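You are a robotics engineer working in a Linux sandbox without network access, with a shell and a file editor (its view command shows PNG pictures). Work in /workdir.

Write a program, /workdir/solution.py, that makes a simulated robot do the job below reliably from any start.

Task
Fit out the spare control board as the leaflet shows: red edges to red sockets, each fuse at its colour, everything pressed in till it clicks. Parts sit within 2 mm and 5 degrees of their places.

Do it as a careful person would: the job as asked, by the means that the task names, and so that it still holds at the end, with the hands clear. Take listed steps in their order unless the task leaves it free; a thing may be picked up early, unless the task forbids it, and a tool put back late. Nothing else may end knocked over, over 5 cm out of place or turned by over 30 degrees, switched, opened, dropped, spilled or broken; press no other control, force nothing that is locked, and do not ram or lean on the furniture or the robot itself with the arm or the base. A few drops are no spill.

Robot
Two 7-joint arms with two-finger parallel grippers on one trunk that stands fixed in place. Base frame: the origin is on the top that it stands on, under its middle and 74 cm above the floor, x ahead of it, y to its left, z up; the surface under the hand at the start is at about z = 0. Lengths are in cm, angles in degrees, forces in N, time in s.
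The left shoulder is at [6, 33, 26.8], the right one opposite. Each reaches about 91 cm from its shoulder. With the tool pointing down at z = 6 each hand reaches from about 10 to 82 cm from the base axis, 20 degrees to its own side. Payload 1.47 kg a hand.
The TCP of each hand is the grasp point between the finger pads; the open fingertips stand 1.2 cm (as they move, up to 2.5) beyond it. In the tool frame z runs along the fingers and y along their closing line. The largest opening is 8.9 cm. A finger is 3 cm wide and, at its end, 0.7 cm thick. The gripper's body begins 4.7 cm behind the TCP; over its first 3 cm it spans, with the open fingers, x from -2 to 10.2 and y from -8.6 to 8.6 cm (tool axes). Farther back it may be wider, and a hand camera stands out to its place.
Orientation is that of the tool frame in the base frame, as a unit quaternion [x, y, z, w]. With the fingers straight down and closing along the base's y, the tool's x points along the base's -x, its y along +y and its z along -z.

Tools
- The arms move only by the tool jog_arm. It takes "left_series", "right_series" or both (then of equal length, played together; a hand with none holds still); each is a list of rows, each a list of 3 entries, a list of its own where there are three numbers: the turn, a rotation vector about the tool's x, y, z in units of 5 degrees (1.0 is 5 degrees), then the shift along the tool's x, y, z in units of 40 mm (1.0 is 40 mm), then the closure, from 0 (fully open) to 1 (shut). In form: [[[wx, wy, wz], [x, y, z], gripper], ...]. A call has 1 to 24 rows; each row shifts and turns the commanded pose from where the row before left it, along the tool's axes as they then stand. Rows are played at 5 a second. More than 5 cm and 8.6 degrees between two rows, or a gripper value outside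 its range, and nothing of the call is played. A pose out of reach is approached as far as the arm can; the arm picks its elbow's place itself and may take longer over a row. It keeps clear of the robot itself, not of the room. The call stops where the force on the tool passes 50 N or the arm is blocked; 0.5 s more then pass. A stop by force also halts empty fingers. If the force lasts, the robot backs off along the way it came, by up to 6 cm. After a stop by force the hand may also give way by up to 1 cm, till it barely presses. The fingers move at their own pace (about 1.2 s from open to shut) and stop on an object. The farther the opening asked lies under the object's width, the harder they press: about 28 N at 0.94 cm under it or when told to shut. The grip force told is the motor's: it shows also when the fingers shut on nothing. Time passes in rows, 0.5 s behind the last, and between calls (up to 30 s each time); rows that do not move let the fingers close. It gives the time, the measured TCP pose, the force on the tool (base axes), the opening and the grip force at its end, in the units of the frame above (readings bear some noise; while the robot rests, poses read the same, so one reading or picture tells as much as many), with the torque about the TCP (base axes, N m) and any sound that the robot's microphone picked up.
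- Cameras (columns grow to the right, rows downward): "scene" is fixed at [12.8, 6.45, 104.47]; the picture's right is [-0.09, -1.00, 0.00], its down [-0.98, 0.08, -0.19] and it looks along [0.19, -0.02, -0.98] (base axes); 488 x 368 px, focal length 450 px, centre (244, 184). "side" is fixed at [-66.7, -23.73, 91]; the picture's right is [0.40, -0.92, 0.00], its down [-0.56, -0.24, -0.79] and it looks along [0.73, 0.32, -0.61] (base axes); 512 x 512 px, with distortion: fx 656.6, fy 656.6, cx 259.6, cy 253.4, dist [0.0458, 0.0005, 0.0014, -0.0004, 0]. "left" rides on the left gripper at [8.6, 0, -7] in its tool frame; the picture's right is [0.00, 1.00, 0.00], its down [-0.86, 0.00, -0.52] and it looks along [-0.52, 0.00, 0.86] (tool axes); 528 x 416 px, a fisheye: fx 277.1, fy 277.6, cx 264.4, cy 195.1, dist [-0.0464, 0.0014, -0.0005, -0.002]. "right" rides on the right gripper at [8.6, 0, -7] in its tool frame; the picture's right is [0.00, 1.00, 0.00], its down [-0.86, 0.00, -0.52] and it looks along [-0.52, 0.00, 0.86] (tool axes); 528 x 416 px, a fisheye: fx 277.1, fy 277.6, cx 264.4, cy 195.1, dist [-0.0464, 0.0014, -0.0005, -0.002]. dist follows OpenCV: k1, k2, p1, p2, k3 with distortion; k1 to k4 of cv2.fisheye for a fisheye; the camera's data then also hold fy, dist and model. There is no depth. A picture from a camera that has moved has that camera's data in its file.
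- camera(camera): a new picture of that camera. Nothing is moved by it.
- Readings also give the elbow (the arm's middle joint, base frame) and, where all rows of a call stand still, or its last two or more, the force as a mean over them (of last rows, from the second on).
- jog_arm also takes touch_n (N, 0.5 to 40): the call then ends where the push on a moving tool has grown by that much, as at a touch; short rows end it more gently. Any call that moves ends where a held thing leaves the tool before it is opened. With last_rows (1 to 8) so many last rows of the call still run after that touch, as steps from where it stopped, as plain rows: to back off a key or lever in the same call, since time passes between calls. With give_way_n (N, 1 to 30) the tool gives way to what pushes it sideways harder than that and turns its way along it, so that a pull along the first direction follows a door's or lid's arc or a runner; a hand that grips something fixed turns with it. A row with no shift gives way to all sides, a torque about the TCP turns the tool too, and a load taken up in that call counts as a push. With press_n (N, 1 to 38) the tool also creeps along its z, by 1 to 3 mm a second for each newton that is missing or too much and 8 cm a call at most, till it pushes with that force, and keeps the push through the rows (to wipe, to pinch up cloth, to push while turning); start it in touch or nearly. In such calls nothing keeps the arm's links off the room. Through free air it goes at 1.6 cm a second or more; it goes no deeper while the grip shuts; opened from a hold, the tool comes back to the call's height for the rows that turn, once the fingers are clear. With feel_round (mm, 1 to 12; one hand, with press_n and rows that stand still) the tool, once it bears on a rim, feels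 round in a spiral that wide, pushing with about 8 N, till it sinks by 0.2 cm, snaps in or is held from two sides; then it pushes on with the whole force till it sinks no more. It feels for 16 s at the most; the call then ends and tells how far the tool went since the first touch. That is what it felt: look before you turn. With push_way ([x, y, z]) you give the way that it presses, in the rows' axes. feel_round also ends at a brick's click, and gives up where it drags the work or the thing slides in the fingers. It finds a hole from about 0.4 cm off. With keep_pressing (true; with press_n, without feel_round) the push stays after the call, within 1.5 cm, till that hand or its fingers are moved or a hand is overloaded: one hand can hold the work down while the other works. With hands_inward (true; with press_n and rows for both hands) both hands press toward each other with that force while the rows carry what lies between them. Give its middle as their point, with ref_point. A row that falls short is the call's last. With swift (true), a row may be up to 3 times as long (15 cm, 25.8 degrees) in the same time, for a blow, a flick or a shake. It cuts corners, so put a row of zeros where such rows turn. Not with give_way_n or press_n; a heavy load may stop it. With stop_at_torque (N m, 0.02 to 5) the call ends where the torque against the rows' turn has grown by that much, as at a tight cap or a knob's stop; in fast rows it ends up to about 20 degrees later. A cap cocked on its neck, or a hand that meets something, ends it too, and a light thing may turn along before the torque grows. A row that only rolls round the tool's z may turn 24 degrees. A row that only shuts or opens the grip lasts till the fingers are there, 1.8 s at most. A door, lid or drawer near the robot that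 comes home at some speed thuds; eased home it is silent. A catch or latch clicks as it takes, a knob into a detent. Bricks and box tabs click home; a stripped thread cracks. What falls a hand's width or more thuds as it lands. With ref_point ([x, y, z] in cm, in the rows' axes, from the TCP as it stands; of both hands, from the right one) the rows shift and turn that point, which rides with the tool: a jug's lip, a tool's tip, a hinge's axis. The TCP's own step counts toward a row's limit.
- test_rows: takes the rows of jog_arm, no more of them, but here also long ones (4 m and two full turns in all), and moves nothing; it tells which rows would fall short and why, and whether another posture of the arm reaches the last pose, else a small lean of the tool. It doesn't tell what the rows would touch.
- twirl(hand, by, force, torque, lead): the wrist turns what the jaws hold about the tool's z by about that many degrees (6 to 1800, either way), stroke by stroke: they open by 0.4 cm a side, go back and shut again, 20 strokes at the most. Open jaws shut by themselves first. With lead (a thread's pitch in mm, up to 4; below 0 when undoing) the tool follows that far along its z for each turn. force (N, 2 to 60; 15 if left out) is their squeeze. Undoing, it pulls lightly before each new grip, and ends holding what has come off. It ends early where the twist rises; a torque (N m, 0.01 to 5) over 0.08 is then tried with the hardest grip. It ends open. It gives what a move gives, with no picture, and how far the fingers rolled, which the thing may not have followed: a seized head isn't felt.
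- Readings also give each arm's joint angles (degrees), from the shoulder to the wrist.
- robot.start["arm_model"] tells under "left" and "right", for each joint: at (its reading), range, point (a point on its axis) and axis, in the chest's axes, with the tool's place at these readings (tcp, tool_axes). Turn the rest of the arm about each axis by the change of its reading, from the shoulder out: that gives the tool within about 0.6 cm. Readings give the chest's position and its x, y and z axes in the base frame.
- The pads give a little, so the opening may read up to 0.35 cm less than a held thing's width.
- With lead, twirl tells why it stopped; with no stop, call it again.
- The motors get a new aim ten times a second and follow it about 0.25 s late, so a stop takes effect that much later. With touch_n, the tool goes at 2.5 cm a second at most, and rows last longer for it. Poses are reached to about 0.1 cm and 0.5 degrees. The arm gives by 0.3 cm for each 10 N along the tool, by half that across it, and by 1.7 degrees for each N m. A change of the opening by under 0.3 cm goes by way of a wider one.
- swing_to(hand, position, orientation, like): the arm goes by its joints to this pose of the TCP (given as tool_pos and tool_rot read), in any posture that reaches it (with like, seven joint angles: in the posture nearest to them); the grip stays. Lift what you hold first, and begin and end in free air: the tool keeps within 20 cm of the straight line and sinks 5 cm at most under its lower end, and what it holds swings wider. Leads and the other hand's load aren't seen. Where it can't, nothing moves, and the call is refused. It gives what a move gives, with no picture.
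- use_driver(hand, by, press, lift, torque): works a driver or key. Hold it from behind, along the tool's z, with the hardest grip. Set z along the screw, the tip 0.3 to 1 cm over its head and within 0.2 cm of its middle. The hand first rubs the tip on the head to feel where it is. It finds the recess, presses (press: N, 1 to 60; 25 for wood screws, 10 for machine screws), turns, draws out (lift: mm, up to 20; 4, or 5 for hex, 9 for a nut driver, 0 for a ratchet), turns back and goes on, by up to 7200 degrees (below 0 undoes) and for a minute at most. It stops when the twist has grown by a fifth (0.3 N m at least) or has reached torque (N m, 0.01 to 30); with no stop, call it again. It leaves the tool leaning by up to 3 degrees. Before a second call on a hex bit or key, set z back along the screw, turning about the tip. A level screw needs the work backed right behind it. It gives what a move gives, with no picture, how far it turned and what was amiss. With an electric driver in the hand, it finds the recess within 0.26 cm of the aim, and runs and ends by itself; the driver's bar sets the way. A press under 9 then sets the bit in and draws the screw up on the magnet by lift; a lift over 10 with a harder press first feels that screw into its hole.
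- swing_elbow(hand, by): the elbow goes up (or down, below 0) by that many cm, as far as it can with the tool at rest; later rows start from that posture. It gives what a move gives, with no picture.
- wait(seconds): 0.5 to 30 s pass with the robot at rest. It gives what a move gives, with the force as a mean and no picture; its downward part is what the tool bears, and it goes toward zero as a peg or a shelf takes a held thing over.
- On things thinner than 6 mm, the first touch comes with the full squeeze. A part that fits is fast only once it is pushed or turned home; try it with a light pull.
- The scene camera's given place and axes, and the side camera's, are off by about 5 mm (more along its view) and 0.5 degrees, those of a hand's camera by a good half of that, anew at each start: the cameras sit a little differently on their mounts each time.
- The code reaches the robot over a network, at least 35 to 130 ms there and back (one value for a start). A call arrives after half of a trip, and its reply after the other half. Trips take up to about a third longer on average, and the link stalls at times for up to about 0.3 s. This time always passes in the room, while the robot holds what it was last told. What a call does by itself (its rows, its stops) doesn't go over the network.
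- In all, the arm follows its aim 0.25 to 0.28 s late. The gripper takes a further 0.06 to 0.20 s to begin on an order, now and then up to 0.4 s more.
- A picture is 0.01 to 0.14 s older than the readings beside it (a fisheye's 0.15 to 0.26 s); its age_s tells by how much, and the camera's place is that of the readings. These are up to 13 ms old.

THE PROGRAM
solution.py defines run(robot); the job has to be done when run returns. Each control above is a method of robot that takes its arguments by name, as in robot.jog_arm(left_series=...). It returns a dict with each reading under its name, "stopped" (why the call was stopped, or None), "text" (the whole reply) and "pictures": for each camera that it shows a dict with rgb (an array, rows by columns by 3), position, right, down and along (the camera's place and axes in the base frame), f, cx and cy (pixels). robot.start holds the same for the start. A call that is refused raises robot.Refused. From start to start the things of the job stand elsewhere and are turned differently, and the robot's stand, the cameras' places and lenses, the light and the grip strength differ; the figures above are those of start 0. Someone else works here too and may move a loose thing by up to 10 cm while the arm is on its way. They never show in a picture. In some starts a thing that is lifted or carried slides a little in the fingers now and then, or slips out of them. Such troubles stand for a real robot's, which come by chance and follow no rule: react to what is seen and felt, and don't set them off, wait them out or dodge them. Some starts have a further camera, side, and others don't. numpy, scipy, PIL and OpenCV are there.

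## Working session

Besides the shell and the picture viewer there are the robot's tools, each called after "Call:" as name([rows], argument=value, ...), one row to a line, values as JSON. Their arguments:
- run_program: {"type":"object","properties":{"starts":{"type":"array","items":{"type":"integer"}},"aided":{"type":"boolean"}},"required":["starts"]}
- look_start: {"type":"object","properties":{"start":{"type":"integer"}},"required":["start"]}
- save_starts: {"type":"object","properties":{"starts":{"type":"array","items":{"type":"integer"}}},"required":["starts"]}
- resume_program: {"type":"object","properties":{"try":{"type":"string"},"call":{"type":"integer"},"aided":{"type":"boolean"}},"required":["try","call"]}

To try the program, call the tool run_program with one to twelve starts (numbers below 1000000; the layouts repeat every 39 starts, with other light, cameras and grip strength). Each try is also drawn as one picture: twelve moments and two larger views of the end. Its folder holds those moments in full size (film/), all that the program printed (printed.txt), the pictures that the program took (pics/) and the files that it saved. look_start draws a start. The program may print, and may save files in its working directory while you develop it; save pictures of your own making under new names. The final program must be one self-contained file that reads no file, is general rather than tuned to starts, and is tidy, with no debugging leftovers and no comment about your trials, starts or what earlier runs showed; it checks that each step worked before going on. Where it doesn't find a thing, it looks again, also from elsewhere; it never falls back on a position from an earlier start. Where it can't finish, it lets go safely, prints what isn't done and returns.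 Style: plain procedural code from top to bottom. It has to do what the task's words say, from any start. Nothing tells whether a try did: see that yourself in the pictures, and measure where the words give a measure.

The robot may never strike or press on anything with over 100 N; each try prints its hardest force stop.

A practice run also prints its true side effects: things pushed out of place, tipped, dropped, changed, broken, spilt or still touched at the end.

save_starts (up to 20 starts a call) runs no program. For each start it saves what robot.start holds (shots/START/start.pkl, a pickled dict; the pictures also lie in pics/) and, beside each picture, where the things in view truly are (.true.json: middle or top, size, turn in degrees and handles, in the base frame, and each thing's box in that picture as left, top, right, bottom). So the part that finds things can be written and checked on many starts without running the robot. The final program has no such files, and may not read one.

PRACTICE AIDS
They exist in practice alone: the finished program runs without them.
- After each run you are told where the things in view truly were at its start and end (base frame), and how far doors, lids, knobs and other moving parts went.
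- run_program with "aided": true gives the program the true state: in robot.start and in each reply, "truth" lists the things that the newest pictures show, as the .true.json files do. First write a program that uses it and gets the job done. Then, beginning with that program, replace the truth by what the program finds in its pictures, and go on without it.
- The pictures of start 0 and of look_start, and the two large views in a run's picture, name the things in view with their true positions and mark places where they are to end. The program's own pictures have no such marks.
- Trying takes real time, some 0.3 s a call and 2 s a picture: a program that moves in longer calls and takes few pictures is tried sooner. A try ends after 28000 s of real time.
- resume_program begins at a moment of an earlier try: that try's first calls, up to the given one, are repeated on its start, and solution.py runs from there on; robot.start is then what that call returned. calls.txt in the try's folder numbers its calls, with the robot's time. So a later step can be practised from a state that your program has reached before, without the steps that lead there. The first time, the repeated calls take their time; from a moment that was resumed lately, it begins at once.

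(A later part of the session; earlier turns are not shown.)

```bash
cd /workdir && cat src/parts.py src/search.py; cat tmp/sm.py tmp/fin.py tmp/ins.py tmp/lg.py tmp/lab2.py; ls; ls runs 2>/dev/null | tail
```

```text
# ---------------------------------------------------------------- finding and recognising the parts

KEY_COLOURS = {"axis driver": "blue", "extruder driver": "gold", "red fuse": "red", "blue fuse": "sky",
               "yellow fuse": "yellow", "terminal block": "green", "radio module": "red", "host module": "purple",
               "fan bridge": "orange"}
HUES = sorted(set(KEY_COLOURS.values()))
CELL = 0.4
LEAFLET_PANEL = make_model([("paper", -21.3, 21.3, -0.3, 33, -0.6, 0.1)])


def radius_of(kind):
    return np.linalg.norm(np.subtract(*MODELS[kind]["bounds"])) / 2


def centre_of(part):
    return apply(part["pose"], middle_of(MODELS[part["kind"]]))


def scenery(without=()):
    """(model, pose) of the board, the holders and the parts that are known and not in a hand."""
    things = [thing for thing in state["holders"] + state["parts"] if not any(thing is other for other in without)]
    return [(MODELS["board"], state["board"])] + [(MODELS[thing["kind"]], thing["pose"]) for thing in things]


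def study(view):
    """Marks in the view what neither the bench nor a known thing explains: in all, then by hue.

    Also notes which pixels can be judged, and how the view would look without the strange things.
    """
    height, width = view["usable"].shape
    albedo, depth = np.tile(np.float32(TABLE_COLOUR), (height, width, 1)), np.full((height, width), FAR)
    large = np.zeros((height, width), np.uint8)
    for model, T in scenery():
        window = window_round(view, apply(T, bounding_corners(model)), 12)
        if window is not None:
            area = np.s_[window[1]:window[3], window[0]:window[2]]
            reach, number = cast(model, T, view, window, 1)[:2]
            nearer = reach < depth[area]
            large[area] |= nearer & (model is MODELS["fan bridge"] or model is MODELS["host module"])
            depth[area][nearer] = reach[nearer]
            albedo[area][nearer] = model["colours"][model["material"][number[nearer]]]
    on_thing = (depth < FAR)[..., None]
    vivid = 1.22 * tint_of(albedo) + on_thing * GREY_TINT
    dull = np.where(on_thing, GREY_TINT, 0.95 * BENCH_TINT)
    kernel = cv2.getStructuringElement(cv2.MORPH_ELLIPSE, (2 * int(2.5 + 25 / view["camera"][2, 3]) + 1,) * 2)
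    excess = np.zeros((height, width), np.float32)
    for angle in np.arange(12) * np.pi / 6:
        way = np.float32([np.cos(angle), np.sin(angle)])
        excess = np.maximum(excess, view["tint"] @ way - cv2.dilate(np.maximum(vivid @ way, dull @ way), kernel))
    allowed = 0.12 + 0.15 * (np.linalg.norm(vivid - dull, axis=-1) > 0.3)
    strange = np.clip((excess - allowed) / 0.15, 0, 1).astype(np.float32)
    strange *= 1 - cv2.dilate(large, np.ones((3, 3), np.uint8))
    colour = view["tint"] - GREY_TINT
    strength = np.linalg.norm(colour, axis=-1) + 1e-6
    layers = [strange]
    for hue in HUES:
        match = colour @ np.float32(unit(tint_of(np.array(COLOURS[hue])))) / strength
        layers.append(strange * np.clip((match - 0.88) / 0.07, 0, 1) * np.clip((strength - 0.3) / 0.3, 0, 1))
    panel = cast(LEAFLET_PANEL, state["leaflet"] @ PANEL, view, (0, 0, width, height), 0.5)[1] >= 0
    panel = cv2.resize(cv2.dilate(panel.astype(np.uint8), np.ones((3, 3), np.uint8)), (width, height))
    view["strange"], view["judged"] = np.dstack(layers), open_view(view) * (1 - panel)
    plain = (1 - strange) * view["judged"] + 1e-4
    light, dark = (cv2.blur(image.sum(2) * plain, (81, 81)) for image in (view["rgb"], albedo))
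    shade = np.clip(view["rgb"].sum(2) / albedo.sum(2) * dark / light, 0.6, 1.15)
    view["ground"] = albedo * (light / dark * (shade + strange * (1 - shade)))[..., None]


def support_height(points):
    """Height of the bench, a holder's plate or the board under these points."""
    height = np.zeros(points.shape[:-1])
    plates = [(holder["pose"], (8.5, 5.5), PLATE_TOP) for holder in state["holders"]]
    for T, half, top in plates + [(state["board"], (10, 6.6), PLATE_TOP), (state["board"], (8.2, 5.2), PCB_TOP)]:
        height[(np.abs(apply(inverse(T), points)[..., :2]) < half).all(-1)] = top
    return height


def clear_map():
    """Starts a new map of the bench, in the board's axes, of the things that are not yet recognised."""
    points = apply(state["board"], grid(np.arange(-56, 54, CELL), np.arange(-35, 39, CELL), [0.0])[:, :, 0])
    local = apply(inverse(state["leaflet"]), points)
    inside = (np.abs(local[..., 0]) > 24) | (local[..., 1] < -10)
    for centre in [np.zeros(3)] + [state["arms"][hand]["points"][0] for hand in HANDS]:
        inside &= np.linalg.norm((points - centre)[..., :2], axis=-1) > 6.6
    points[..., 2] = support_height(points) + 0.7
    state["map"] = {"points": points, "inside": inside, "weight": np.zeros(inside.shape),
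                    "layers": np.zeros(inside.shape + (1 + len(HUES),), np.float32)}


def update_map(views):
    chart = state["map"]
    total, weights = 0, 0
    for view in views:
        study(view)
        toward = view["camera"][:3, 3] - chart["points"]
        distance = np.linalg.norm(toward, axis=-1)
        steepness = toward[..., 2] / distance
        weight = sampled(view, view["judged"], chart["points"]) * steepness ** 3 * (30 / distance) ** 2
        weight *= chart["inside"] * (steepness > 0.42)
        seen = np.dstack([sampled(view, layer, chart["points"]) for layer in cv2.split(view["strange"])])
        total, weights = total + seen * weight[..., None], weights + weight
    kept = np.where(weights > 0, 0.4 * np.minimum(chart["weight"], 1.0), chart["weight"])
    chart["layers"] = np.float32((total + chart["layers"] * kept[..., None]) / (weights + kept + 1e-9)[..., None])
    chart["weight"] = weights + kept


def map_peaks(layer, sigma, least):
    """Points (n, 3) and heights of the layer's peaks, after smoothing by sigma (cm); highest first."""
    smooth = blur(np.ascontiguousarray(layer), sigma / CELL)
    size = 2 * int(1 + 1.5 * sigma / CELL) + 1
    peaks = (smooth >= cv2.dilate(smooth, np.ones((size, size), np.uint8))) & (smooth > least)
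    order = np.argsort(-smooth[peaks])
    return state["map"]["points"][peaks][order], smooth[peaks][order]


def hue_layer(layers, kind):
    return layers[..., 1 + HUES.index(KEY_COLOURS[kind])]


def strange_middle(views, kind, near):
    """The point near this one round which all the views show most of something of this kind."""
    size = radius_of(kind)
    step = size / 6
    steps = np.arange(-12, 13) * step
    points = grid(near[0] + steps, near[1] + steps, np.arange(0, 5.5, step))
    flat, filled = points.reshape(len(steps), -1, 3), 1.0
    for view in views:
        unlike = np.clip(np.abs(view["rgb"] - view["ground"]).sum(2) / view["ground"].sum(2) * 4 - 0.5, 0, 1)
        image = 0.7 * np.maximum(view["strange"][..., 0], unlike) + 0.3 * hue_layer(view["strange"], kind)
        image = np.where(view["judged"] > 0, image, 0.3)
        filled = np.minimum(filled, sampled(view, image, flat))
    filled = gaussian_filter(filled.reshape(points.shape[:3]), 2.8, mode="constant")
    filled *= np.exp(-((points - near)[..., :2] ** 2).sum(-1) / (2 * (1.3 * size) ** 2))
    return points.reshape(-1, 3)[filled.argmax()]


def tilting(way, onto):
    """The shortest turn that takes one direction onto another."""
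    axis = np.cross(way, onto)
    angle = np.degrees(np.arctan2(np.linalg.norm(axis), np.dot(way, onto)))
    return turn(axis if np.linalg.norm(axis) > 1e-6 else "y", angle)


def trial_turns():
    """Orientations that cover all the ways a part may lie, up to a half turn about its own upright."""
    ups = [(0, 0, 1), (0, 0, -1), (1, 0, 0), (0, 1, 0), (1, 0, 1),
           (0, 1, 1), (1, 0, -1), (0, 1, -1), (1, 1, 0), (1, -1, 0)]
    return [turn("z", yaw) @ tilting(unit(up), UP) for up in ups for yaw in range(0, 360 if any(up[:2]) else 180, 36)]


def share_of(results):
    """How much of the contrast, where the model lies, the model explains."""
    return sum(r["gain"] for r in results) / (sum(r["contrast"] for r in results) + 1e-9)


def seen_tint(model, results, material):
    """Mean tint of the pixels where the model has this material, and how many they are."""
    if material not in model["names"] or not results:
        return np.zeros(2), 0
    *total, area = sum(r["tints"][model["names"].index(material)] for r in results)
    return np.array(total) / (area + 1e-9) - GREY_TINT, area


def hue_agreement(kind, results):
    """From 0 to 1, how well the part shows its key colour; near 0.5 where little of that is in view."""
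    seen, area = seen_tint(MODELS[kind], results, KEY_COLOURS[kind])
    expected = tint_of(np.array(COLOURS[KEY_COLOURS[kind]]))
    along = seen @ unit(expected)
    agreement = (along - np.linalg.norm(seen - along * unit(expected))) / (0.25 * np.linalg.norm(expected))
    doubt = 0.1 * sum(r["tints"][:, 2].sum() for r in results) + 1
    return (np.clip(agreement, 0, 1) * area + doubt / 2) / (area + doubt)


def redness(kind, results):
    """From 0 to 1, how red the part is where its red edge should be."""
    seen, area = seen_tint(MODELS[kind], results, "red")
    return (np.clip(seen @ unit(tint_of(np.array(COLOURS["red"]))), 0, 1) * area + 4) / (area + 10)


def total_cost(kind, T, patches, level):
    model = MODELS[kind]
    results = [compare(model, T, patch, level, False) for patch in patches]
    if not all(results):
        return np.inf
    corners = apply(T, model["centres"][:, None] + (2 * SIGNS - 1) * model["halves"][:, None])
    sunk = 2 * max(0, (support_height(corners) - corners[..., 2]).max() - 0.3)
    odd = 0.3 * (1 - hue_agreement(kind, results)) + 0.6 * (level in (MEDIUM, FINE)) * (1 - redness(kind, results))
    return sum(r["cost"] for r in results) * (1 + sunk + odd)


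HALF_TURN = frame(turn("z", 180))


def recognise(views, near, kind):
    """The pose in which a part of this kind best fits the strange thing near this point."""
    model, middle, reach = MODELS[kind], strange_middle(views, kind, near), 0.9 * radius_of(kind)
    room = make_model([("black", *[-reach, reach] * 3)])
    patches = make_patches(views, room, frame(None, middle), 4, scenery())
    for patch in patches:
        left, top, right, bottom = patch["window"]
        patch["ground"] = patch["view"]["ground"][top:bottom, left:right]
    first = COARSE if reach > 2.5 else ROUGH
    trials = [frame(rot, middle - rot @ middle_of(model)) for rot in trial_turns()]
    stages = (first, 0, 45), (first, 2, 16), (first, 5, 6), (ROUGH, 3, 3), (MEDIUM, 4, 3), (FINE, 4, 1)
    for level, rounds, keep in stages:
        if level == MEDIUM:
            trials += [T @ HALF_TURN for T in trials]
        trials = [refine(model, T, patches, [(level, rounds)])[0] for T in trials]
        costs = [total_cost(kind, T, patches, level) for T in trials]
        ranked, trials = [trials[i] for i in np.argsort(costs)], []
        trace("ranked", level, (ranked, np.sort(costs)))
        for T in ranked:
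            if len(trials) < keep and all(apart(T, other)[1] > 10 for other in trials):
                trials.append(T)
    return trials[0]


def judge(kind, T, views, screens):
    """How well a part in this pose explains the views; lead tells how much redder its red edge is than the other."""
    model = MODELS[kind]
    patches = make_patches(views, model, T, 8, screens)
    medium, own, turned = ([r for r in (compare(model, pose, patch, level, False) for patch in patches) if r]
                           for pose, level in ((T, MEDIUM), (T, FINE), (T @ HALF_TURN, FINE)))
    verdict = {"share": share_of(medium), "fine": share_of(own), "hue": hue_agreement(kind, own),
               "gain": sum(r["gain"] for r in medium), "lead": redness(kind, own) - redness(kind, turned)}
    alike = (verdict["share"] > 0.5 and verdict["fine"] > 0.2) or (verdict["fine"] > 0.45 and verdict["hue"] > 0.7)
    verdict["good"] = alike and verdict["lead"] > -0.1 and verdict["hue"] > 0.25
    return verdict
# ---------------------------------------------------------------- finding the board, the leaflet and the holders

def tint_of(rgb):
    """Warm-cold and green-purple shares of a colour; shadows leave them as they are."""
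    red, green, blue = np.moveaxis(np.log(rgb + 0.04), -1, 0)
    return np.stack([red - blue, 2.5 * (green - (red + blue) / 2)], -1).astype(np.float32)


BENCH_TINT, GREY_TINT, PAPER_TINT = tint_of(TABLE_COLOUR), np.float32([0.08, 0]), np.float32([0.28, 0.05])
PANEL = frame(turn("x", 55), [0, -9.65, 0])


def near_tint(view, tint, spread):
    return np.exp(-(((view["tint"] - tint) / spread) ** 2).sum(-1) ** 2).astype(np.float32)


def open_view(view):
    """1 where the robot's own parts leave the view free."""
    if "open" not in view:
        height, width = view["usable"].shape
        along = sample_rays(view, 0.5)
        hidden = np.zeros(along.shape[1:], bool)
        for model, T in view["fingers"]:
            hidden |= cast(model, T, view, (0, 0, width, height), 0.5)[1] >= 0
        for centre, radius in zip(apply(inverse(view["camera"]), view["robot"][:, :3]), view["robot"][:, 3]):
            if centre @ centre > (radius + 1) ** 2:
                hidden |= np.tensordot(centre.astype(np.float32), along, 1) > np.sqrt(centre @ centre - radius ** 2)
        hidden = cv2.dilate(hidden.astype(np.uint8), np.ones((5, 5), np.uint8))
        view["open"] = view["usable"] * (1 - cv2.resize(hidden, (width, height)))
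    return view["open"]


def sampled(view, image, points):
    """The image's values where the view shows these points (rows, columns, 3), else 0."""
    local = apply(inverse(view["camera"]), points)
    pixels = np.where(local[..., 2:] > 1, project(view["lens"], local), -9).astype(np.float32)
    return cv2.remap(np.asarray(image, np.float32), pixels, None, cv2.INTER_LINEAR)


def grid(*axes):
    return np.stack(np.meshgrid(*axes, indexing="ij"), -1)


def find_plates(views, height, zones, evidence, count):
    """The likeliest poses, up to a half turn, of a plate made of nested rectangles (half sizes, outermost first).

    evidence gives, for a view, a picture with one layer for each zone.
    """
    cell = 0.7
    points = grid(np.arange(-25, 90, cell), np.arange(-70, 80, cell), [height])[:, :, 0]
    layers, seen = 0, 0.3
    for view in views:
        toward = view["camera"][:3, 3] - points
        weight = np.maximum(toward[..., 2], 0) * (40 / np.linalg.norm(toward, axis=-1)) ** 3 / 40
        layers = layers + sampled(view, evidence(view) * open_view(view)[..., None], points) * weight[..., None]
        seen = seen + sampled(view, open_view(view), points) * weight
    layers = (layers / seen[..., None]).astype(np.float32)
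    offsets = grid(*[np.arange(-20, 21) * cell] * 2)
    yaws, scores = np.arange(0, 180, 5), []
    for yaw in yaws:
        inside = [(np.abs(offsets @ turn("z", yaw)[:2, :2]) < zone).all(-1) for zone in zones] + [False]
        scores.append(sum(cv2.filter2D(layers[..., i], -1, np.float32(inside[i] & ~np.bool_(inside[i + 1])))
                          for i in range(len(zones))) / inside[0].sum())
    scores, found = np.array(scores), []
    for _ in range(count):
        k, i, j = np.unravel_index(scores.argmax(), scores.shape)
        found.append((frame(turn("z", yaws[k]), points[i, j] * [1, 1, 0]), scores[k, i, j]))
        scores[:, np.linalg.norm(points - points[i, j], axis=-1) < 10] = -1
    return found


def fit_flat(model, T, views, screens=()):
    """Fits a thing that lies flat on the bench; gives its pose and the share of the contrast that it explains."""
    levels = [(ROUGH, 5), (MEDIUM, 3)]
    T, results, _ = fit(model, T, views, levels, (T, firmness_of([3, 3, 0.01], [0.02, 0.02, 10])), screens)
    return T, 1 - sum(r["cost"] for r in results) / sum(r["plain"] for r in results) if results else 0


def best_views(views, T, count):
    """Those views that show the surroundings of this pose largest."""
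    points = apply(T, grid([-7, 0, 7], [-4, 0, 4], [1.0])[:, :, 0])
    sizes = [sampled(view, open_view(view), points).mean() ** 2 * (view["camera"][2, 3] * view["lens"]["f"][0] ** 2)
             / np.linalg.norm(view["camera"][:3, 3] - T[:3, 3]) ** 3 for view in views]
    return [views[i] for i in np.argsort(sizes)[::-1][:count] if sizes[i] > 0.2 * max(sizes)]


def board_evidence(view):
    bench, grey = near_tint(view, BENCH_TINT, 0.2), near_tint(view, GREY_TINT, 0.2)
    green = np.clip((view["tint"][..., 1] - view["tint"][..., 0]) * 3, 0, 1)
    return np.dstack([(bench - green) / 2, grey - bench, 2 * green - bench])


def find_board(views):
    (T, score), = find_plates(views, 1.3, [(11.5, 8), (10, 6.6), (8.2, 5.2)], board_evidence, 1)
    if score < 0.15:
        return None
    views = best_views(views, T, 2)
    fits = [fit_flat(MODELS["board"], T @ frame(turn("z", yaw)), views) for yaw in (0, 180)]
    fits.sort(key=lambda found: -found[1])
    trace("board", score, fits)
    return fits[0][0] if fits[0][1] > max(0.2, fits[1][1] + 0.04) else None


def find_leaflet(views):
    """Shifts and turns the leaflet's slanting panel, behind the board, till it covers paper and no bench."""
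    spots = grid(np.arange(-22.5, 23, 1.0), [-1.5, -0.5, 0.5, 1.5, 4, 7, 10, 13, 16], [0.0]).reshape(-1, 3)
    inside = (np.abs(spots[:, 0]) < 21) & (spots[:, 1] > 0)
    spots = np.where(spots[:, 1:2] > 0, apply(PANEL, spots), spots + PANEL[:3, 3])
    layers = [(near_tint(view, PAPER_TINT, 0.17) - near_tint(view, BENCH_TINT, 0.2)) * open_view(view)
              for view in views]
    T = state["board"] @ frame(None, [0, 31, 0])
    for step, count in ((2.0, 6), (0.6, 3), (0.2, 2)):
        steps = grid(*[np.arange(-count, count + 1) * step] * 3).reshape(-1, 3)
        poses = np.array([T @ frame(turn("z", 2 * yaw), [x, y, 0]) for x, y, yaw in steps])
        points = spots @ poses[:, :3, :3].transpose(0, 2, 1) + poses[:, None, :3, 3]
        paper = sum(sampled(view, blur(layer, 1 + step), points) for view, layer in zip(views, layers))
        T = poses[np.argmax(paper @ np.where(inside, 0.5, -1))]
    return T


def holder_evidence(view):
    bench, grey = near_tint(view, BENCH_TINT, 0.2), near_tint(view, GREY_TINT, 0.14)
    return np.dstack([(bench - grey) / 2, 2 * grey - 1 - bench])


def find_holders(views):
    holders = []
    for T, score in find_plates(views, 0.5, [(10, 7), (8.5, 5.5)], holder_evidence, 2):
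        if score > 0.15:
            near = best_views(views, T, 2)
            fits = [(kind, *fit_flat(MODELS[kind], T @ frame(turn("z", yaw)), near))
                    for kind in ("driver holder", "module holder") for yaw in (0, 180)]
            trace("holder", score, fits)
            kind, pose, _ = max(fits, key=lambda found: found[2])
            holders.append({"kind": kind, "pose": pose})
    return holders
import sys,re,glob
# one line per attempt
for d in sorted(glob.glob('/workdir/runs/'+sys.argv[1]+'_start*'),key=lambda d:int(d.split('start')[1])):
    if len(sys.argv)>2 and d.split('start')[1] not in sys.argv[2:]: continue
    L=open(d+'/log.txt').read().splitlines(); out=[]; cur=None
    for i,l in enumerate(L):
        if l.startswith('PLAN'):
            m=re.match(r'PLAN (\w+) (\w+).*?(None|HAND|FIT|down) ?(\w)?',l); cur=f"{i}:{m[1][:4]} {m[3][0]}{m[4] or ''} "; out.append(cur)
        elif not out: continue
        elif 'over seat' in l: out[-1]+='o'
        elif 'HEARD' in l: out[-1]+={'snap':'!','pop':'(pop)'}.get(l.split('HEARD ')[1].split()[0],'('+l.split('HEARD ')[1].split()[0]+')')
        elif l.startswith('SEATED'): out[-1]+='S'
        elif 'refit' in l and 'bad' in l: out[-1]+='b'
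        elif 'identify' in l: out[-1]+='I' if 'GOOD' in l else 'i'
        elif l.startswith('MOVED') and '-69.0' not in l: out[-1]+='M'
        elif l.startswith('REFUSED'): out[-1]+='R'
        elif 'Traceback' in l: out[-1]+='CRASH'
        if 'left the tool' in l and out: out[-1]+='(slip)'
    out=[re.sub(r'(.)\1{3,}',lambda m:f'{m[1]}x{len(m[0])}',o) for o in out]
    out=[re.sub(r'[iI]{5,}',lambda m:f'[{len(m[0])}id]',o) for o in out]
    print(d.split('/')[-1],' | '.join(out))
import sys,re,glob,numpy as np
P=[(x,2.5,2.9) for x in (-5.7,-3.6,-1.5,.6,2.7)]+[(6.2,y,2.655) for y in(-.8,-2.4,-4)]+[(6.3,2.7,2.695),(1.7,-2.6,2.51),(-3.9,-2.6,2.85),(-1.5,2.5,3.57)]
P=np.array(P)
for d in sorted(glob.glob('/workdir/runs/'+sys.argv[1]+'_start*'),key=lambda d:int(d.split('start')[1])):
    R={}; pushed=[]
    for l in open(d+'/log.txt'):
        if l.startswith('PLAN'): pushed=[]
        if 'pushed tool' in l: pushed.append([float(x) for x in l.split('[')[1].split()[:3]])
        m=re.match(r'SEATED\? (\w+) \w+ \[(.*?)\].*err (-?\d+),(-?\d+),(-?\d+) tilt \d+/(\d+)',l)
        if m:
            t=np.array(m[2].split(),float)-np.array([m[3],m[4],m[5]],float)/100
            i=11 if m[1]=='fan' else np.linalg.norm(P[:11]-t,axis=1).argmin(); R[i]=(t-P[i],m[6],pushed[-2:])
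    off=np.median([R[i][0] for i in R if i in(0,1,2,3,4,8,9,10)],0)
    print(d.split('start')[1],' '.join('%d:%d,%d,%d%s'%(i,*np.round(100*(R[i][0]-off)),'/'+R[i][1] if int(R[i][1])>1 else '')+('f' if R[i][2] and R[i][2][0][2]>.3 else '') for i in sorted(R)))
import sys,re,glob,numpy as np
P=np.array([(x,2.5,2.9) for x in (-5.7,-3.6,-1.5,.6,2.7)]+[(6.2,y,2.655) for y in(-.8,-2.4,-4)]+[(6.3,2.7,2.695),(1.7,-2.6,2.51),(-3.9,-2.6,2.85),(-1.5,2.5,3.57)])
def load(runs):
  out=[]
  for run in runs:
    for d in sorted(glob.glob('/workdir/runs/'+run+'_start*'),key=lambda d:int(d.split('start')[1])):
        R=[]; seq=[]; L=open(d+'/log.txt').read().splitlines(); 
        for n,l in enumerate(L):
            if l.startswith('PLAN'): seq=[]; plan=l
            if 'over seat' in l: seq=[]; 
            if ('pushed tool' in l or 'at grasp' in l):
                v=[float(x) for x in l.split('[')[1].split(']')[0].split()]; p=L[n-1]
                g=re.search(r'gap ([\d.]+) F \[(.*?)\]',p)
                seq.append(dict(v=v,snap='snap' in p,stop='STOP' in p,sank='sank' in p or 'felt' in p,gap=float(g[1]) if g else 0,F=[float(x) for x in g[2].split(',')] if g else 0,lean=int(re.search(r'lean (\d+)',p)[1]) if g else 0))
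            m=re.match(r'SEATED\? (\w+) \w+ \[(.*?)\] up \[(.*?)\].*err (-?\d+),(-?\d+),(-?\d+) tilt (\d+)/(\d+)',l)
            if m and seq:
                e=np.array(m[2].split(),float); t=e-np.array([m[4],m[5],m[6]],float)/100
                i=11 if m[1]=='fan' else np.linalg.norm(P[:11]-t,axis=1).argmin()
                R.append(dict(run=d.split('/')[-1],line=n,kind=m[1],i=i,true=t-P[i],seen=e-P[i],tilt=int(m[8]),seen_tilt=int(m[7]),up=np.array(m[3].split(),float),seq=seq)); seq=[]
        if R:
            off=np.median([r['true'] for r in R if r['i'] in(0,1,2,3,4,8,9,10)],0)
            for r in R: r['true']=r['true']-off
        out+=R
  return out
def show(r): print(r['run'],r['line'],r['kind'][:4],'true',np.round(100*r['true']).astype(int),r['tilt'],'seen',np.round(100*r['seen']).astype(int),r['seen_tilt'],'ln',r['seq'][0]['lean'],' '.join('%d,%d,%d%s'%(*np.round(100*np.array(s['v'][:3])),'!'*s['snap']+'~'*s['sank']) for s in r['seq']))
if __name__=='__main__':
    for r in load(sys.argv[2:]):
        if re.search(sys.argv[1],r['kind']): show(r)
import sys,re
run=sys.argv[1]; pat=sys.argv[2] if len(sys.argv)>2 else ''; n=int(sys.argv[3]) if len(sys.argv)>3 else 60; full=len(sys.argv)>4
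L=open(f'/workdir/runs/{run}/log.txt').read().splitlines()
if pat.isdigit(): i0=int(pat)
else: i0=next((i for i,l in enumerate(L) if re.search(pat,l)),0)
k=0
for i,l in enumerate(L[i0:],i0):
    if l.startswith('MOVED') and '-69.0' in l: continue
    if not full and (re.match(r' +(swi|jog) ',l) and 'HEARD' not in l and 'STOP' not in l or re.match(r' +pic',l)): continue
    l=re.sub(r' +',' ',l).replace('[ ','[').replace(' ]',']'); l=re.sub(r'stopped in row \d+ \(\w+ hand\): ','',l); l=re.sub(r' real \d+','',l); l=re.sub(r'(?<![\d])0\.',r'.',l)
    print(i,l[:200]); k+=1
    if k>=n: break
exec(open('/workdir/tmp/lab.py').read())
def pics(run):
    return [f for f in sorted(glob.glob(f'/workdir/runs/{run}/pics/*.png'),key=lambda f:int(os.path.basename(f).split('_')[0])) if not os.path.basename(f).startswith('000')]
def restore(run,n):
    d=pickle.load(open(f'/workdir/runs/{run}/v{n:03d}.pkl','rb')); s=int(run.split('start')[1])
    if state.get('run')!=run:
        f=f'/workdir/runs/{run}/start.pkl'
        if os.path.exists(f):
            state.clear(); state.update(state_defaults,readings=pickle.load(open(f,'rb')),random=np.random.default_rng(0),sightings={h:[] for h in HANDS},fingertips={}); state['arms']={h:read_arm_model(h) for h in HANDS}
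        else: begin(s)
        state.update(run=run,active='left',setbacks=0,tried=[],hints=[])
    state.update({k:v for k,v in d['state'].items() if v is not None}); state['readings'].update(d['readings'])
    state['tool']={h:tool_pose(h) for h in HANDS}
    pic=dict(d['pic'],rgb=cv2.imread(pics(run)[n-1])[:,:,::-1].copy())
    if state.get('board') is not None: note_obstacles()
    return make_view(d['cam'],pic)
def closest(hand,q,other=None):
    arm=state['arms'][hand]; c=arm_balls(hand,q)[0]; r=arm['radii']; L=arm['links']; out={}
    def g(a,ra,b,rb): 
        d=np.linalg.norm(a[:,None]-b[None],axis=-1)-ra[:,None]-rb[None]; return round(d.min(),1)
    out['trunk']=g(c,r,TRUNK_BALLS[:,:3],TRUNK_BALLS[:,3]); o=state['arms'][other_hand(hand)]['column']; out['ocol']=g(c,r,o[:,:3],o[:,3])
    o=arm['column']; out['col']=g(c[L>=4],r[L>=4],o[:,:3],o[:,3])
    for n,(a,b) in dict(l1=(L==1,L>=4),l2=(L==2,L>=5),l34=((L==3)|(L==4),L==6)).items(): out[n]=g(c[a],r[a],c[b],r[b])
    out['wall']=[round((box_distance(c,[w])-r).min(),1) for w in state['walls']]
    return out,tool_frames(hand,q)[0][:3,3].round(1)
def restate(run,n):
    d=pickle.load(open(f'/workdir/runs/{run}/v{n:03d}.pkl','rb'))
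    state.clear(); state.update(state_defaults,readings=pickle.load(open(f'/workdir/runs/{run}/start.pkl','rb')),random=np.random.default_rng(0),sightings={h:[] for h in HANDS},fingertips={}); state['arms']={h:read_arm_model(h) for h in HANDS}
    state.update(run=run,active=d['cam'],setbacks=0,tried=[],hints=[])
    state.update({k:v for k,v in d['state'].items() if v is not None}); state['readings'].update(d['readings'])
    state['tool']={h:tool_pose(h) for h in HANDS}
    clear_map(); state['map']['weight']+=1; note_obstacles()
def put(hand,q): state['readings'][hand+'_joint angles']=list(q); state['tool'][hand]=tool_frames(hand,q)[0]
mk.py
pics
runs
shots
solution.py
src
src_ctx3
src_ctx4
src_ctx5
src_ctx6
src_ctx7
src_ctx8
src_ctx9
start0
tmp
029_start20
029_start22
029_start23
029_start25
029_start27
029_start29
029_start31
029_start32
029_start6
029_start8
```

```bash
cd /workdir && python tmp/sm.py 029 1 23 | cut -c1-600; python tmp/lg.py 029_start1 'PLAN radio' 45 f; echo; python tmp/lg.py 029_start23 'PLAN radio' 50 f
```

```text
029_start1 73:axis Fr oo!SI | 119:axis Fl oo!SI | 161:axis Fl oo!SI | 202:axis Fl oo!SII | 245:extr Fl oo!SIi | 285:red Hl Moo!SII | 358:blue N I | 386:blue dl bI | 416:blue dl  | 442:blue Hl oo!SI | 510:yell Hr oo!SI | 573:term Fl oo!SI | 621:radi Fr I | 655:radi Fr oo!
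029_start23 87:axis Fl oo!SI | 129:axis Fl oo!SI | 167:axis Fr oo!(pop)o!SI | 220:axis Fr oo!S[5id] | 275:extr Fl oo!SIi | 320:red Hr oo!SI | 390:blue Hr oo!S | 454:yell Hl Roo!SI | 528:term Fr oo!SI | 575:radi Fl RRoo(slip)
621 PLAN radio module [29.52 14.67 .65] up [. -. 1.] [err 3,-2,-1 tilt 0/0] FIT right cost 2.66 grip 1,0 bite .26 tip [. -.64 1.27] lean -5 -> -5 to [1.7 -2.6 1.8]
622  swi l t 805.8 [28.1 12.29 10.5] lean 6 gap .0 F [.7, -.9, -.2] dq 1
623  swi l t 807.2 [12. .63 9.51] lean 22 gap .0 F [.1, .3, -.2] dq 6
624  swi l t 809.2 [-16.63 -9.51 15.16] lean 11 gap .0 F [-.7, -1.3, 1.0] dq 0
625  swi l t 811.3 [-24.04 -39.86 20.49] lean 0 gap .0 F [-.7, -.6, -.1] dq 2
626  swi r t 813.0 [29.26 15.51 12.82] lean 5 gap 2.7 F [-.9, .0, -.8] dq 2
627  swi r t 814.0 [29.84 14.92 9.16] lean 6 gap 2.69 F [-.3, -.7, -.4] dq 3
628  jog r t 815.5 [29.83 14.93 9.17] lean 5 gap 2.26 F [-.4, .0, .3]
629  jog r t 816.8 [29.85 14.9 7.71] lean 6 gap 2.26 F [-.2, -.5, -.3]
630  pic 107 right
631  refit radio module [29.52 14.67 .68] up [-. . 1.] [err 3,-2,1 tilt 0/0] moved [-. .01 .02 .38 .17 .06] sh .95 fi .76 hue .74 lead .72 g 337 GOOD
632  jog r t 819.7 [29.77 14.93 4.69] lean 5 gap 2.26 F [.3, .3, .0]
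633  pic 108 right
634  refit radio module [29.53 14.69 .69] up [-. . 1.] [err 4,1,2 tilt 0/0] moved [.01 -.02 .01 .03 .04 -.09] sh .88 fi .62 hue .74 lead .67 g 265 GOOD
635  jog r t 822.2 [29.73 14.93 3.69] lean 5 gap 2.26 F [-.1, .0, .1]
636  at grasp tool off [-.11 -.05 -.06 -.17 .14 .1]
637  jog r t 823.7 [29.7 14.87 3.88] lean 5 gap .0 F [.0, -.2, 1.2] STOP the force on the tool passed its limit at 50 N (the readings are from after the stop)
638  jog r t 824.9 [29.67 14.85 3.92] lean 5 gap 2.18 F [.3, .8, 1.7]
639  jog r t 827.6 [29.57 14.95 8.96] lean 5 gap 2.18 F [.8, .2, .2]
640  jog r t 828.8 [29.58 14.95 8.95] lean 5 gap .0 F [.5, .3, -.2]
641  swi r t 829.9 [29.49 15.07 12.52] lean 5 gap .0 F [.9, -.5, .4] dq 0
642  swi r t 831.7 [30.57 17.6 15.17] lean 16 gap .0 F [.5, -.7, .4] dq 0
643  swi r t 833.5 [29.21 18.49 19.51] lean 31 gap .0 F [-.5, .1, .4] dq 1
644  pic 109 right
645  swi r t 836.2 [30.6 17.19 13.83] lean 17 gap .0 F [.2, -.8, -.3] dq 0
646  swi r t 838.0 [30.02 15.06 10.34] lean 14 gap .0 F [.8, -.5, .3] dq 1
647  swi r t 838.9 [29.95 14.57 8.94] lean 15 gap .0 F [.8, -.3, -.1] dq 3
648  pic 110 right
649  swi r t 841.4 [30.38 14.48 11.17] lean 11 gap .0 F [-.1, .1, .2] dq 2
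650  swi r t 843.1 [29.79 13.69 14.03] lean 15 gap .0 F [-.7, -.7, .1] dq 2
651  swi r t 844.1 [29.87 13.69 9.02] lean 15 gap .0 F [-.8, .2, .0] dq 2
652  pic 111 right
653  identify at [30. 14.2 .67] [5.4 . .1 . .6 . .5 . .] radio module [29.73 14.46 .7] up [-.01 -.02 1.] [err 3,-1,4 tilt 1/0] sh .96 fi .85 hue .69 lead .75 g 885 GOOD
654  refit radio module [29.72 14.46 .69] up [-. -.01 1.] [err 2,-1,2 tilt 1/0] moved [.01 .01 -.01 .52 -.59 -.01] sh .96 fi .85 hue .69 lead .75 g 891 GOOD
655 PLAN radio module [29.72 14.46 .69] up [-. -.01 1.] [err 2,-1,2 tilt 1/0] FIT right cost 2.33 grip 1,0 bite .26 tip [. -.93 1.28] lean -6 -> -6 to [1.7 -2.6 1.8]
656  swi r t 850.0 [29.17 13.59 14.47] lean 15 gap .0 F [.3, -.4, .2] dq 0
657  swi r t 850.9 [28.88 13.56 16.18] lean 15 gap .0 F [-.2, .0, -.6] dq 0
658  swi r t 853.0 [30.2 14.9 9.21] lean 6 gap .0 F [.1, -.6, .0] dq 3
659  jog r t 854.2 [30.19 14.91 9.21] lean 6 gap 2.21 F [-.2, .9, .3]
660  jog r t 855.5 [30.28 14.87 7.82] lean 6 gap 2.21 F [1.2, .0, -.7]
661  pic 112 right
662  refit radio module [29.74 14.47 .67] up [-. . 1.] [err 4,0,1 tilt 0/0] moved [-. -.01 -.02 .79 -.1 -.18] sh .94 fi .77 hue .74 lead .73 g 335 GOOD
663  jog r t 858.5 [30.14 14.88 4.67] lean 6 gap 2.21 F [-.4, -.7, .2]
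664  pic 113 right
665  refit radio module [29.71 14.47 .67] up [-. -.01 1.] [err 0,0,1 tilt 0/0] moved [.02 .02 . -.61 -.02 -.17] sh .88 fi .57 hue .74 lead .70 g 278 GOOD

575 PLAN radio module [10.53 -14.43 .72] up [-.01 -. 1.] [err -12,-1,-2 tilt 0/0] FIT left cost 4.14 grip 1,0 bite .26 tip [. -.8 1.27] lean -5 -> -5 to [1.7 -2.6 1.8]
576  swi r t 732.4 [9.75 1.11 15.06] lean 19 gap .0 F [.4, -.3, .2] dq 5
577  swi r t 734.0 [11.84 15.95 22.18] lean 14 gap .0 F [.3, .8, .1] dq 2
578  swi r t 735.6 [19.54 26.12 28.49] lean 8 gap .0 F [-.5, .2, .2] dq 0
579  swi r t 737.1 [29.32 30.02 33.94] lean 0 gap .0 F [-.7, -.2, .0] dq 1
580  swi l t 739.5 [-33. -8.09 29.56] lean 38 gap 2.68 F [1.0, .0, -.9] dq 1
581  swi l t 741.0 [-21.91 7.64 28.41] lean 55 gap 2.68 F [-.8, .6, -.1] dq 2
582  swi l t 742.6 [-4.87 6.18 17.77] lean 42 gap 2.68 F [-.3, -.5, .1] dq 0
583  swi l t 744.9 [10.11 -14.08 9.3] lean 5 gap 2.68 F [.6, .2, -.3] dq 1
584  jog l t 746.1 [10.11 -14.08 9.29] lean 5 gap 2.23 F [.2, -.1, -.1]
585  jog l t 747.5 [10.07 -14.08 7.73] lean 5 gap 2.23 F [-.7, .0, -.6]
586  pic 94 left
587  refit radio module [10.63 -14.43 .74] up [-. -. 1.] [err -2,-1,0 tilt 0/0] moved [-.07 -.07 .02 .29 .27 -.16] sh .91 fi .70 hue .74 lead .74 g 342 GOOD
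588  jog l t 750.2 [10.18 -14.03 4.81] lean 5 gap 2.23 F [.3, .1, .0]
589  pic 95 left
590  refit radio module [10.68 -14.45 .74] up [-. -.02 1.] [err 3,-3,0 tilt 1/0] moved [-.04 -.02 . -.04 -.91 -.01] sh .81 fi .51 hue .74 lead .74 g 317 GOOD
591  jog l t 752.7 [10.34 -14.11 3.82] lean 6 gap 2.23 F [.5, .1, -.7]
592  at grasp tool off [.06 -.01 .01 .17 .06 .03]
593  jog l t 753.9 [10.33 -14.12 3.82] lean 6 gap 1.49 F [-.2, -.4, -.2]
594  jog l t 756.5 [10.29 -14.16 8.81] lean 6 gap 1.49 F [.2, .5, -.4]
595  swi l t 757.6 [12.94 -9.64 9.05] lean 14 gap 1.49 F [.3, -.1, -.2] dq 1
596 REFUSED [68.6 -22.72 -17.39 159.15 72.34 8.77 37.62] 
597  swi l t 759.2 [10.43 4.39 13.95] lean 37 gap 1.49 F [.2, .6, -.9] dq 2
598 REFUSED [68.6 -22.72 -17.39 159.15 72.34 8.77 37.62] 
599  swi l t 760.4 [10.76 8.02 16.52] lean 43 gap 1.49 F [-.1, -.6, -.6] dq 3
600  swi l t 761.6 [11.45 9.49 17.75] lean 43 gap 1.49 F [.3, .7, .0] dq 1
601  swi l t 764.0 [1.73 -3.14 11.12] lean 5 gap 1.49 F [-.2, -.3, -.5] dq 0
602  jog l t 765.8 [1.61 -3.12 8.42] lean 5 gap 1.49 F [-.3, -.5, -.1]
603  pic 96 left
604  held change [-.02 -. -.02 -.04 -.37 -.01] slid .00 sh .91 fi .77 hue .62 lead .85 g 197 GOOD was [err -11,7,-3 tilt 0/1] now [err -11,6,-1 tilt 0/1]
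605  over seat: tool off [-.14 .03 2.82 -.03 .23 -.09] board seen [.02 -.01 -. . . .02]
606  jog l t 768.5 [1.73 -3.17 6.59] lean 5 gap 1.49 F [1.1, -.3, -.8]
607  pic 97 left
608  held change [-. -. -. -.04 -.2 .01] slid .00 sh .89 fi .74 hue .62 lead .85 g 176 GOOD was [err -7,10,2 tilt 0/1] now [err -7,10,3 tilt 0/1]
609  over seat: tool off [-.02 .01 1.05 -.19 .18 -.11] board seen [.01 -.01 -.01 .03 .02 .02]
610  jog l t 770.9 [1.82 -3.17 6.32] lean 5 gap 1.49 F [-.4, .0, -.1]
611  jog l t 771.6 [1.73 -3.11 6.32] lean 4 gap 1.49 F [.0, .3, -1.3]
612  at grasp tool off [.02 .03 .78 .13 -.42 -.08]
613  jog l t 773.2 [1.77 -3.13 6.08] lean 4 gap 1.49 F [-1.0, -1.8, -.7] STOP touch
614  pushed tool off [.06 .01 .54 .21 -.03 -.35]
615  jog l t 774.9 [1.76 -3.11 5.92] lean 4 gap 1.49 F [.8, -.9, -2.5] STOP touch
616  pushed tool off [.05 .03 .38 .21 -.03 -.35]
617  jog l t 776.7 [1.66 -2.92 6.] lean 4 gap .02 F [.3, -.2, 1.2] STOP the held thing left the tool
618  pushed tool off [-.06 .22 .46 .84 .25 -.1]
619  jog l t 778.0 [1.66 -2.98 6.64] lean 4 gap .02 F [-.1, .3, -.3]
620  jog l t 778.8 [1.8 -3.13 6.59] lean 5 gap .02 F [.1, -.3, -.4]
621  pic 98 left
622  jog l t 781.8 [1.61 -3.11 10.51] lean 5 gap .02 F [.2, .5, -.3]
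623  jog l t 783.2 [1.61 -3.1 10.52] lean 5 gap .02 F [-.2, -.1, .4]
624  swi l t 785.2 [-.62 -4.25 14.06] lean 15 gap .02 F [.3, .4, .2] dq 0
```

```bash
cd /workdir && python tmp/lg.py 029_start1 666 32 f; python tmp/ins.py radio 026 027 028 029 | cut -c1-150; grep -h "PLAN radio" runs/02[6-9]_*/log.txt | sed 's/.*tilt [0-9/]*\] //' | cut -c1-90 | tail -30
```

```text
666  jog r t 861.0 [30.12 14.88 3.67] lean 5 gap 2.21 F [-.3, -.6, -.2]
667  at grasp tool off [-.1 -.02 -.06 -.3 .32 -.07]
668  jog r t 862.3 [30.11 14.89 3.69] lean 5 gap 1.47 F [.7, .9, .8]
669  jog r t 864.9 [30.04 14.87 8.7] lean 6 gap 1.47 F [-1.0, -.7, .2]
670  swi r t 865.9 [30.01 14.85 10.26] lean 6 gap 1.47 F [.0, -.4, -1.8] dq 2
671  swi r t 867.9 [14.21 10.01 14.45] lean 4 gap 1.47 F [.1, -.5, -.5] dq 1
672  swi r t 869.9 [1.73 -3.22 10.98] lean 5 gap 1.47 F [.4, -.4, -.3] dq 1
673  jog r t 871.7 [1.72 -3.19 8.33] lean 5 gap 1.47 F [.4, -.8, .4]
674  pic 114 right
675  held change [.11 -.01 .1 -.02 -.08 -.11] slid .00 sh .90 fi .77 hue .64 lead .86 g 241 GOOD was [err 10,-10,18 tilt 0/3] now [err 9,0,7 tilt 0/3]
676  over seat: tool off [.07 -.01 2.69 -.02 .02 .13] board seen [.01 -.02 .04 -.02 .04 -.01]
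677  jog r t 874.6 [1.67 -3.2 6.66] lean 5 gap 1.47 F [.2, -1.1, .7]
678  pic 115 right
679  held change [.02 -. .02 .05 .03 -.13] slid .00 sh .93 fi .84 hue .64 lead .87 g 192 GOOD was [err 7,-9,1 tilt 0/3] now [err 7,-8,-1 tilt 0/3]
680  over seat: tool off [.01 -.02 1.02 .03 .11 .24] board seen [.03 . .04 -.02 .06 -.]
681  jog r t 876.7 [1.65 -3.15 6.4] lean 5 gap 1.47 F [.0, .7, -.4]
682  jog r t 877.5 [1.6 -3.28 6.47] lean 5 gap 1.47 F [.6, .2, -.2]
683  jog r t 878.8 [1.6 -3.24 6.52] lean 5 gap .0 F [.2, 1.3, .5] STOP touch
684  at grasp tool off [-.07 .05 .82 -.41 .11 .28]
685  jog r t 880.9 [1.57 -3.39 6.19] lean 5 gap .0 F [-.1, .4, 1.6] STOP touch
686  pushed tool off [-.1 -.1 .49 -.43 .47 .16]
687  jog r t 884.1 [1.5 -3.37 5.79] lean 5 gap .0 F [-.2, -.9, .9] STOP touch HEARD snap
688  pushed tool off [-.18 -.08 .09 -.03 .39 .17]
689  jog r t 885.7 [1.4 -3.38 6.7] lean 5 gap .0 F [.1, .4, 1.5]
690  jog r t 886.5 [1.65 -3.38 6.75] lean 5 gap .0 F [.2, .3, -.7]
691  pic 116 right
692  jog r t 889.5 [1.76 -3.46 10.76] lean 5 gap .0 F [-.3, .4, .1]
693  jog r t 891.0 [1.76 -3.46 10.73] lean 5 gap .0 F [.3, -.3, 1.0]
694  swi r t 893.2 [5.53 -2.14 19.52] lean 31 gap .0 F [-.1, .4, -.5] dq 3
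695  pic 117 right
696  swi r t 895.4 [5.55 -3.62 19.55] lean 31 gap .0 F [-.4, -.2, .2] dq 1
697  pic 118 right
027_start0 131 radi true [-1 -4  2] 0 seen [ 0 -7  1] 2 ln 17 0,-5,60 -1,-1,39 0,-4,-15!~
027_start4 154 radi true [-4 -1  3] 0 seen [0 8 1] 2 ln 1 5,-3,76 -2,2,67 -4,5,-4!~
027_start10 125 radi true [1 0 2] 0 seen [ 0 10  1] 1 ln 14 1,6,82 -2,0,56 2,-3,7!~
027_start15 125 radi true [-1 -1 -3] 1 seen [-3  2  1] 2 ln 2 0,0,71 0,3,37 3,3,-7!~
027_start21 127 radi true [-1  2  2] 0 seen [-2  3  1] 1 ln 16 -5,0,71 1,5,47 0,4,-6!~
027_start26 104 radi true [3 2 2] 0 seen [-5 -5  1] 2 ln 0 5,0,71 4,-2,48 9,-8,3!~
027_start30 109 radi true [ 0  1 -7] 0 seen [-1  7  1] 2 ln 1 1,-5,76 4,2,46 7,3,-1!~
027_start35 111 radi true [-1 -6  3] 0 seen [-4 -2  2] 1 ln 24 0,5,74 -1,-4,49 0,-11,4!~
027_start37 134 radi true [ 0  7 -2] 1 seen [-2  8  1] 1 ln 30 -1,0,78 4,1,38 6,10,-4!~
028_start3 719 radi true [-3  0 10] 1 seen [-1 -1  1] 1 ln 1 -9,-5,72 -6,2,55 -9,2,16!~
028_start4 670 radi true [3 0 0] 1 seen [1 3 1] 3 ln 1 -1,-5,73 3,-8,47 2,-7,1!~
028_start6 761 radi true [-3  7 -1] 0 seen [-1 -7  1] 6 ln 15 1,3,76 0,8,52 0,7,3!~
028_start8 740 radi true [-2 -1  0] 0 seen [-1  2  1] 0 ln 1 -6,1,71 -3,1,49 -5,5,1!~
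028_start9 788 radi true [ 1 11  9] 3 seen [ 1 10  1] 1 ln 10 5,1,74 0,6,37 1,9,-3!~
028_start13 624 radi true [-3  7 -2] 1 seen [-2  3  0] 0 ln 1 -2,-2,80 0,1,51 0,2,3!~
028_start16 637 radi true [2 2 9] 3 seen [3 2 0] 2 ln 1 2,5,82 3,13,60 2,2,12!~
028_start17 624 radi true [ 2  0 10] 2 seen [1 2 2] 2 ln 24 0,1,72 -1,-2,48 3,1,-19!
028_start18 618 radi true [ 2  1 -1] 0 seen [-1 -4  1] 1 ln 0 4,4,66 2,1,47 6,8,-4!~
028_start24 634 radi true [-1 10  0] 0 seen [0 1 1] 3 ln 1 -6,4,73 -4,5,58 -8,3,8!~
029_start6 705 radi true [-3  6 -1] 0 seen [ 1 11  0] 1 ln 26 1,-1,77 -1,-1,50 -1,-4,47 -4,-1,1!~
029_start8 688 radi true [-1  9 -1] 0 seen [-2  1  1] 2 ln 0 -3,-5,78 2,0,43 2,4,24 3,9,0!~
029_start15 680 radi true [-1  0 -1] 0 seen [ 0 11  1] 1 ln 25 -1,3,70 -5,7,48 -6,8,24 -7,9,2!~
029_start20 635 radi true [ 3 12 -1] 0 seen [-2  5  1] 4 ln 3 -6,2,74 5,5,52 6,1,33 5,-3,-3!~
029_start22 672 radi true [ 2  0 -1] 1 seen [3 0 1] 2 ln 1 6,-1,76 -1,-4,44 -4,-8,10 -4,-11,-10!
029_start25 944 radi true [-2  6  9] 1 seen [ 5 -7  1] 2 ln 0 -3,-3,74 -8,-6,37 -6,-6,4!
029_start27 645 radi true [ 1 -1 -1] 0 seen [-5 -4  0] 1 ln 0 -2,3,68 4,-6,48 0,-9,24 0,-8,2!~
029_start29 588 radi true [-1 -2 10] 3 seen [ 1 -7  1] 0 ln 17 -6,3,84 -7,4,47 -10,1,10!
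029_start31 688 radi true [-1 10 -1] 0 seen [-2  2  1] 3 ln 4 1,-7,69 3,6,44 4,5,24 3,7,-1!~
029_start32 625 radi true [ 1 -5  9] 0 seen [ 1 -5  1] 0 ln 15 4,-3,81 2,-4,53 2,-6,20!
None
None
None
None
None
None
None
None
FIT left cost 1.62 grip 1,0 bite 0.28 tip [0.   0.06 1.14] lean 1 -> 0 to [ 1.7 -2.6  1.8]
FIT left cost 6.28 grip 1,0 bite 0.22 tip [ 0.   -1.23  1.75] lean -26 -> -25 to [ 1.7 -2.
down right cost 6.03 grip 0,1 bite 0.59 tip [-0.16  0.    0.48] lean 5 -> 5 to [16.   -6.2
FIT right cost 1.85 grip 1,0 bite 0.27 tip [0.   0.6  1.15] lean 0 -> 0 to [ 1.7 -2.6  1.8
down left cost 17.83 grip 0,1 bite 0.15 tip [ 1.19  0.   -0.53] lean 24 -> 19 to [ -8.51 -
FIT left cost 6.62 grip 1,0 bite 0.25 tip [ 0.   -0.97  1.5 ] lean -15 -> -15 to [ 1.7 -2.
FIT left cost 1.65 grip 1,0 bite 0.29 tip [0.   0.25 1.13] lean 0 -> 0 to [ 1.7 -2.6  1.8]
FIT left cost 1.69 grip 1,0 bite 0.27 tip [ 0.   -0.65  1.27] lean 6 -> 5 to [ 1.7 -2.6  1
FIT right cost 2.66 grip 1,0 bite 0.26 tip [ 0.   -0.64  1.27] lean -5 -> -5 to [ 1.7 -2.6
FIT right cost 2.33 grip 1,0 bite 0.26 tip [ 0.   -0.93  1.28] lean -6 -> -6 to [ 1.7 -2.6
FIT left cost 5.50 grip 1,0 bite 0.24 tip [ 0.   -1.09  1.74] lean -25 -> -25 to [ 1.7 -2.
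FIT right cost 1.89 grip 1,0 bite 0.28 tip [ 0.   -0.77  1.19] lean -3 -> -2 to [ 1.7 -2.6
FIT right cost 1.62 grip 1,0 bite 0.28 tip [0.   0.66 1.14] lean -1 -> 0 to [ 1.7 -2.6  1.
FIT left cost 4.14 grip 1,0 bite 0.26 tip [ 0.   -0.8   1.27] lean -5 -> -5 to [ 1.7 -2.6 
FIT right cost 2.22 grip 1,0 bite 0.27 tip [ 0.   -0.03  1.15] lean -1 -> 0 to [ 1.7 -2.6 
FIT right cost 2.05 grip 1,0 bite 0.28 tip [ 0.   -0.39  1.14] lean 0 -> 0 to [ 1.7 -2.6  
FIT right cost 2.13 grip 1,0 bite 0.29 tip [0.   0.78 1.13] lean 1 -> 0 to [ 1.7 -2.6  1.8
FIT right cost 3.74 grip 1,0 bite 0.26 tip [0.   0.66 1.53] lean 17 -> 17 to [ 1.7 -2.6  1
FIT left cost 2.03 grip 1,0 bite 0.27 tip [ 0.   -0.94  1.26] lean -5 -> -5 to [ 1.7 -2.6 
FIT right cost 2.60 grip 1,0 bite 0.24 tip [ 0.   -1.12  1.51] lean -14 -> -15 to [ 1.7 -2
FIT left cost 7.26 grip 1,0 bite 0.23 tip [ 0.   -1.25  1.74] lean -25 -> -25 to [ 1.7 -2.
FIT left cost 1.65 grip 1,0 bite 0.29 tip [0.   0.9  1.13] lean 1 -> 0 to [ 1.7 -2.6  1.8]
```

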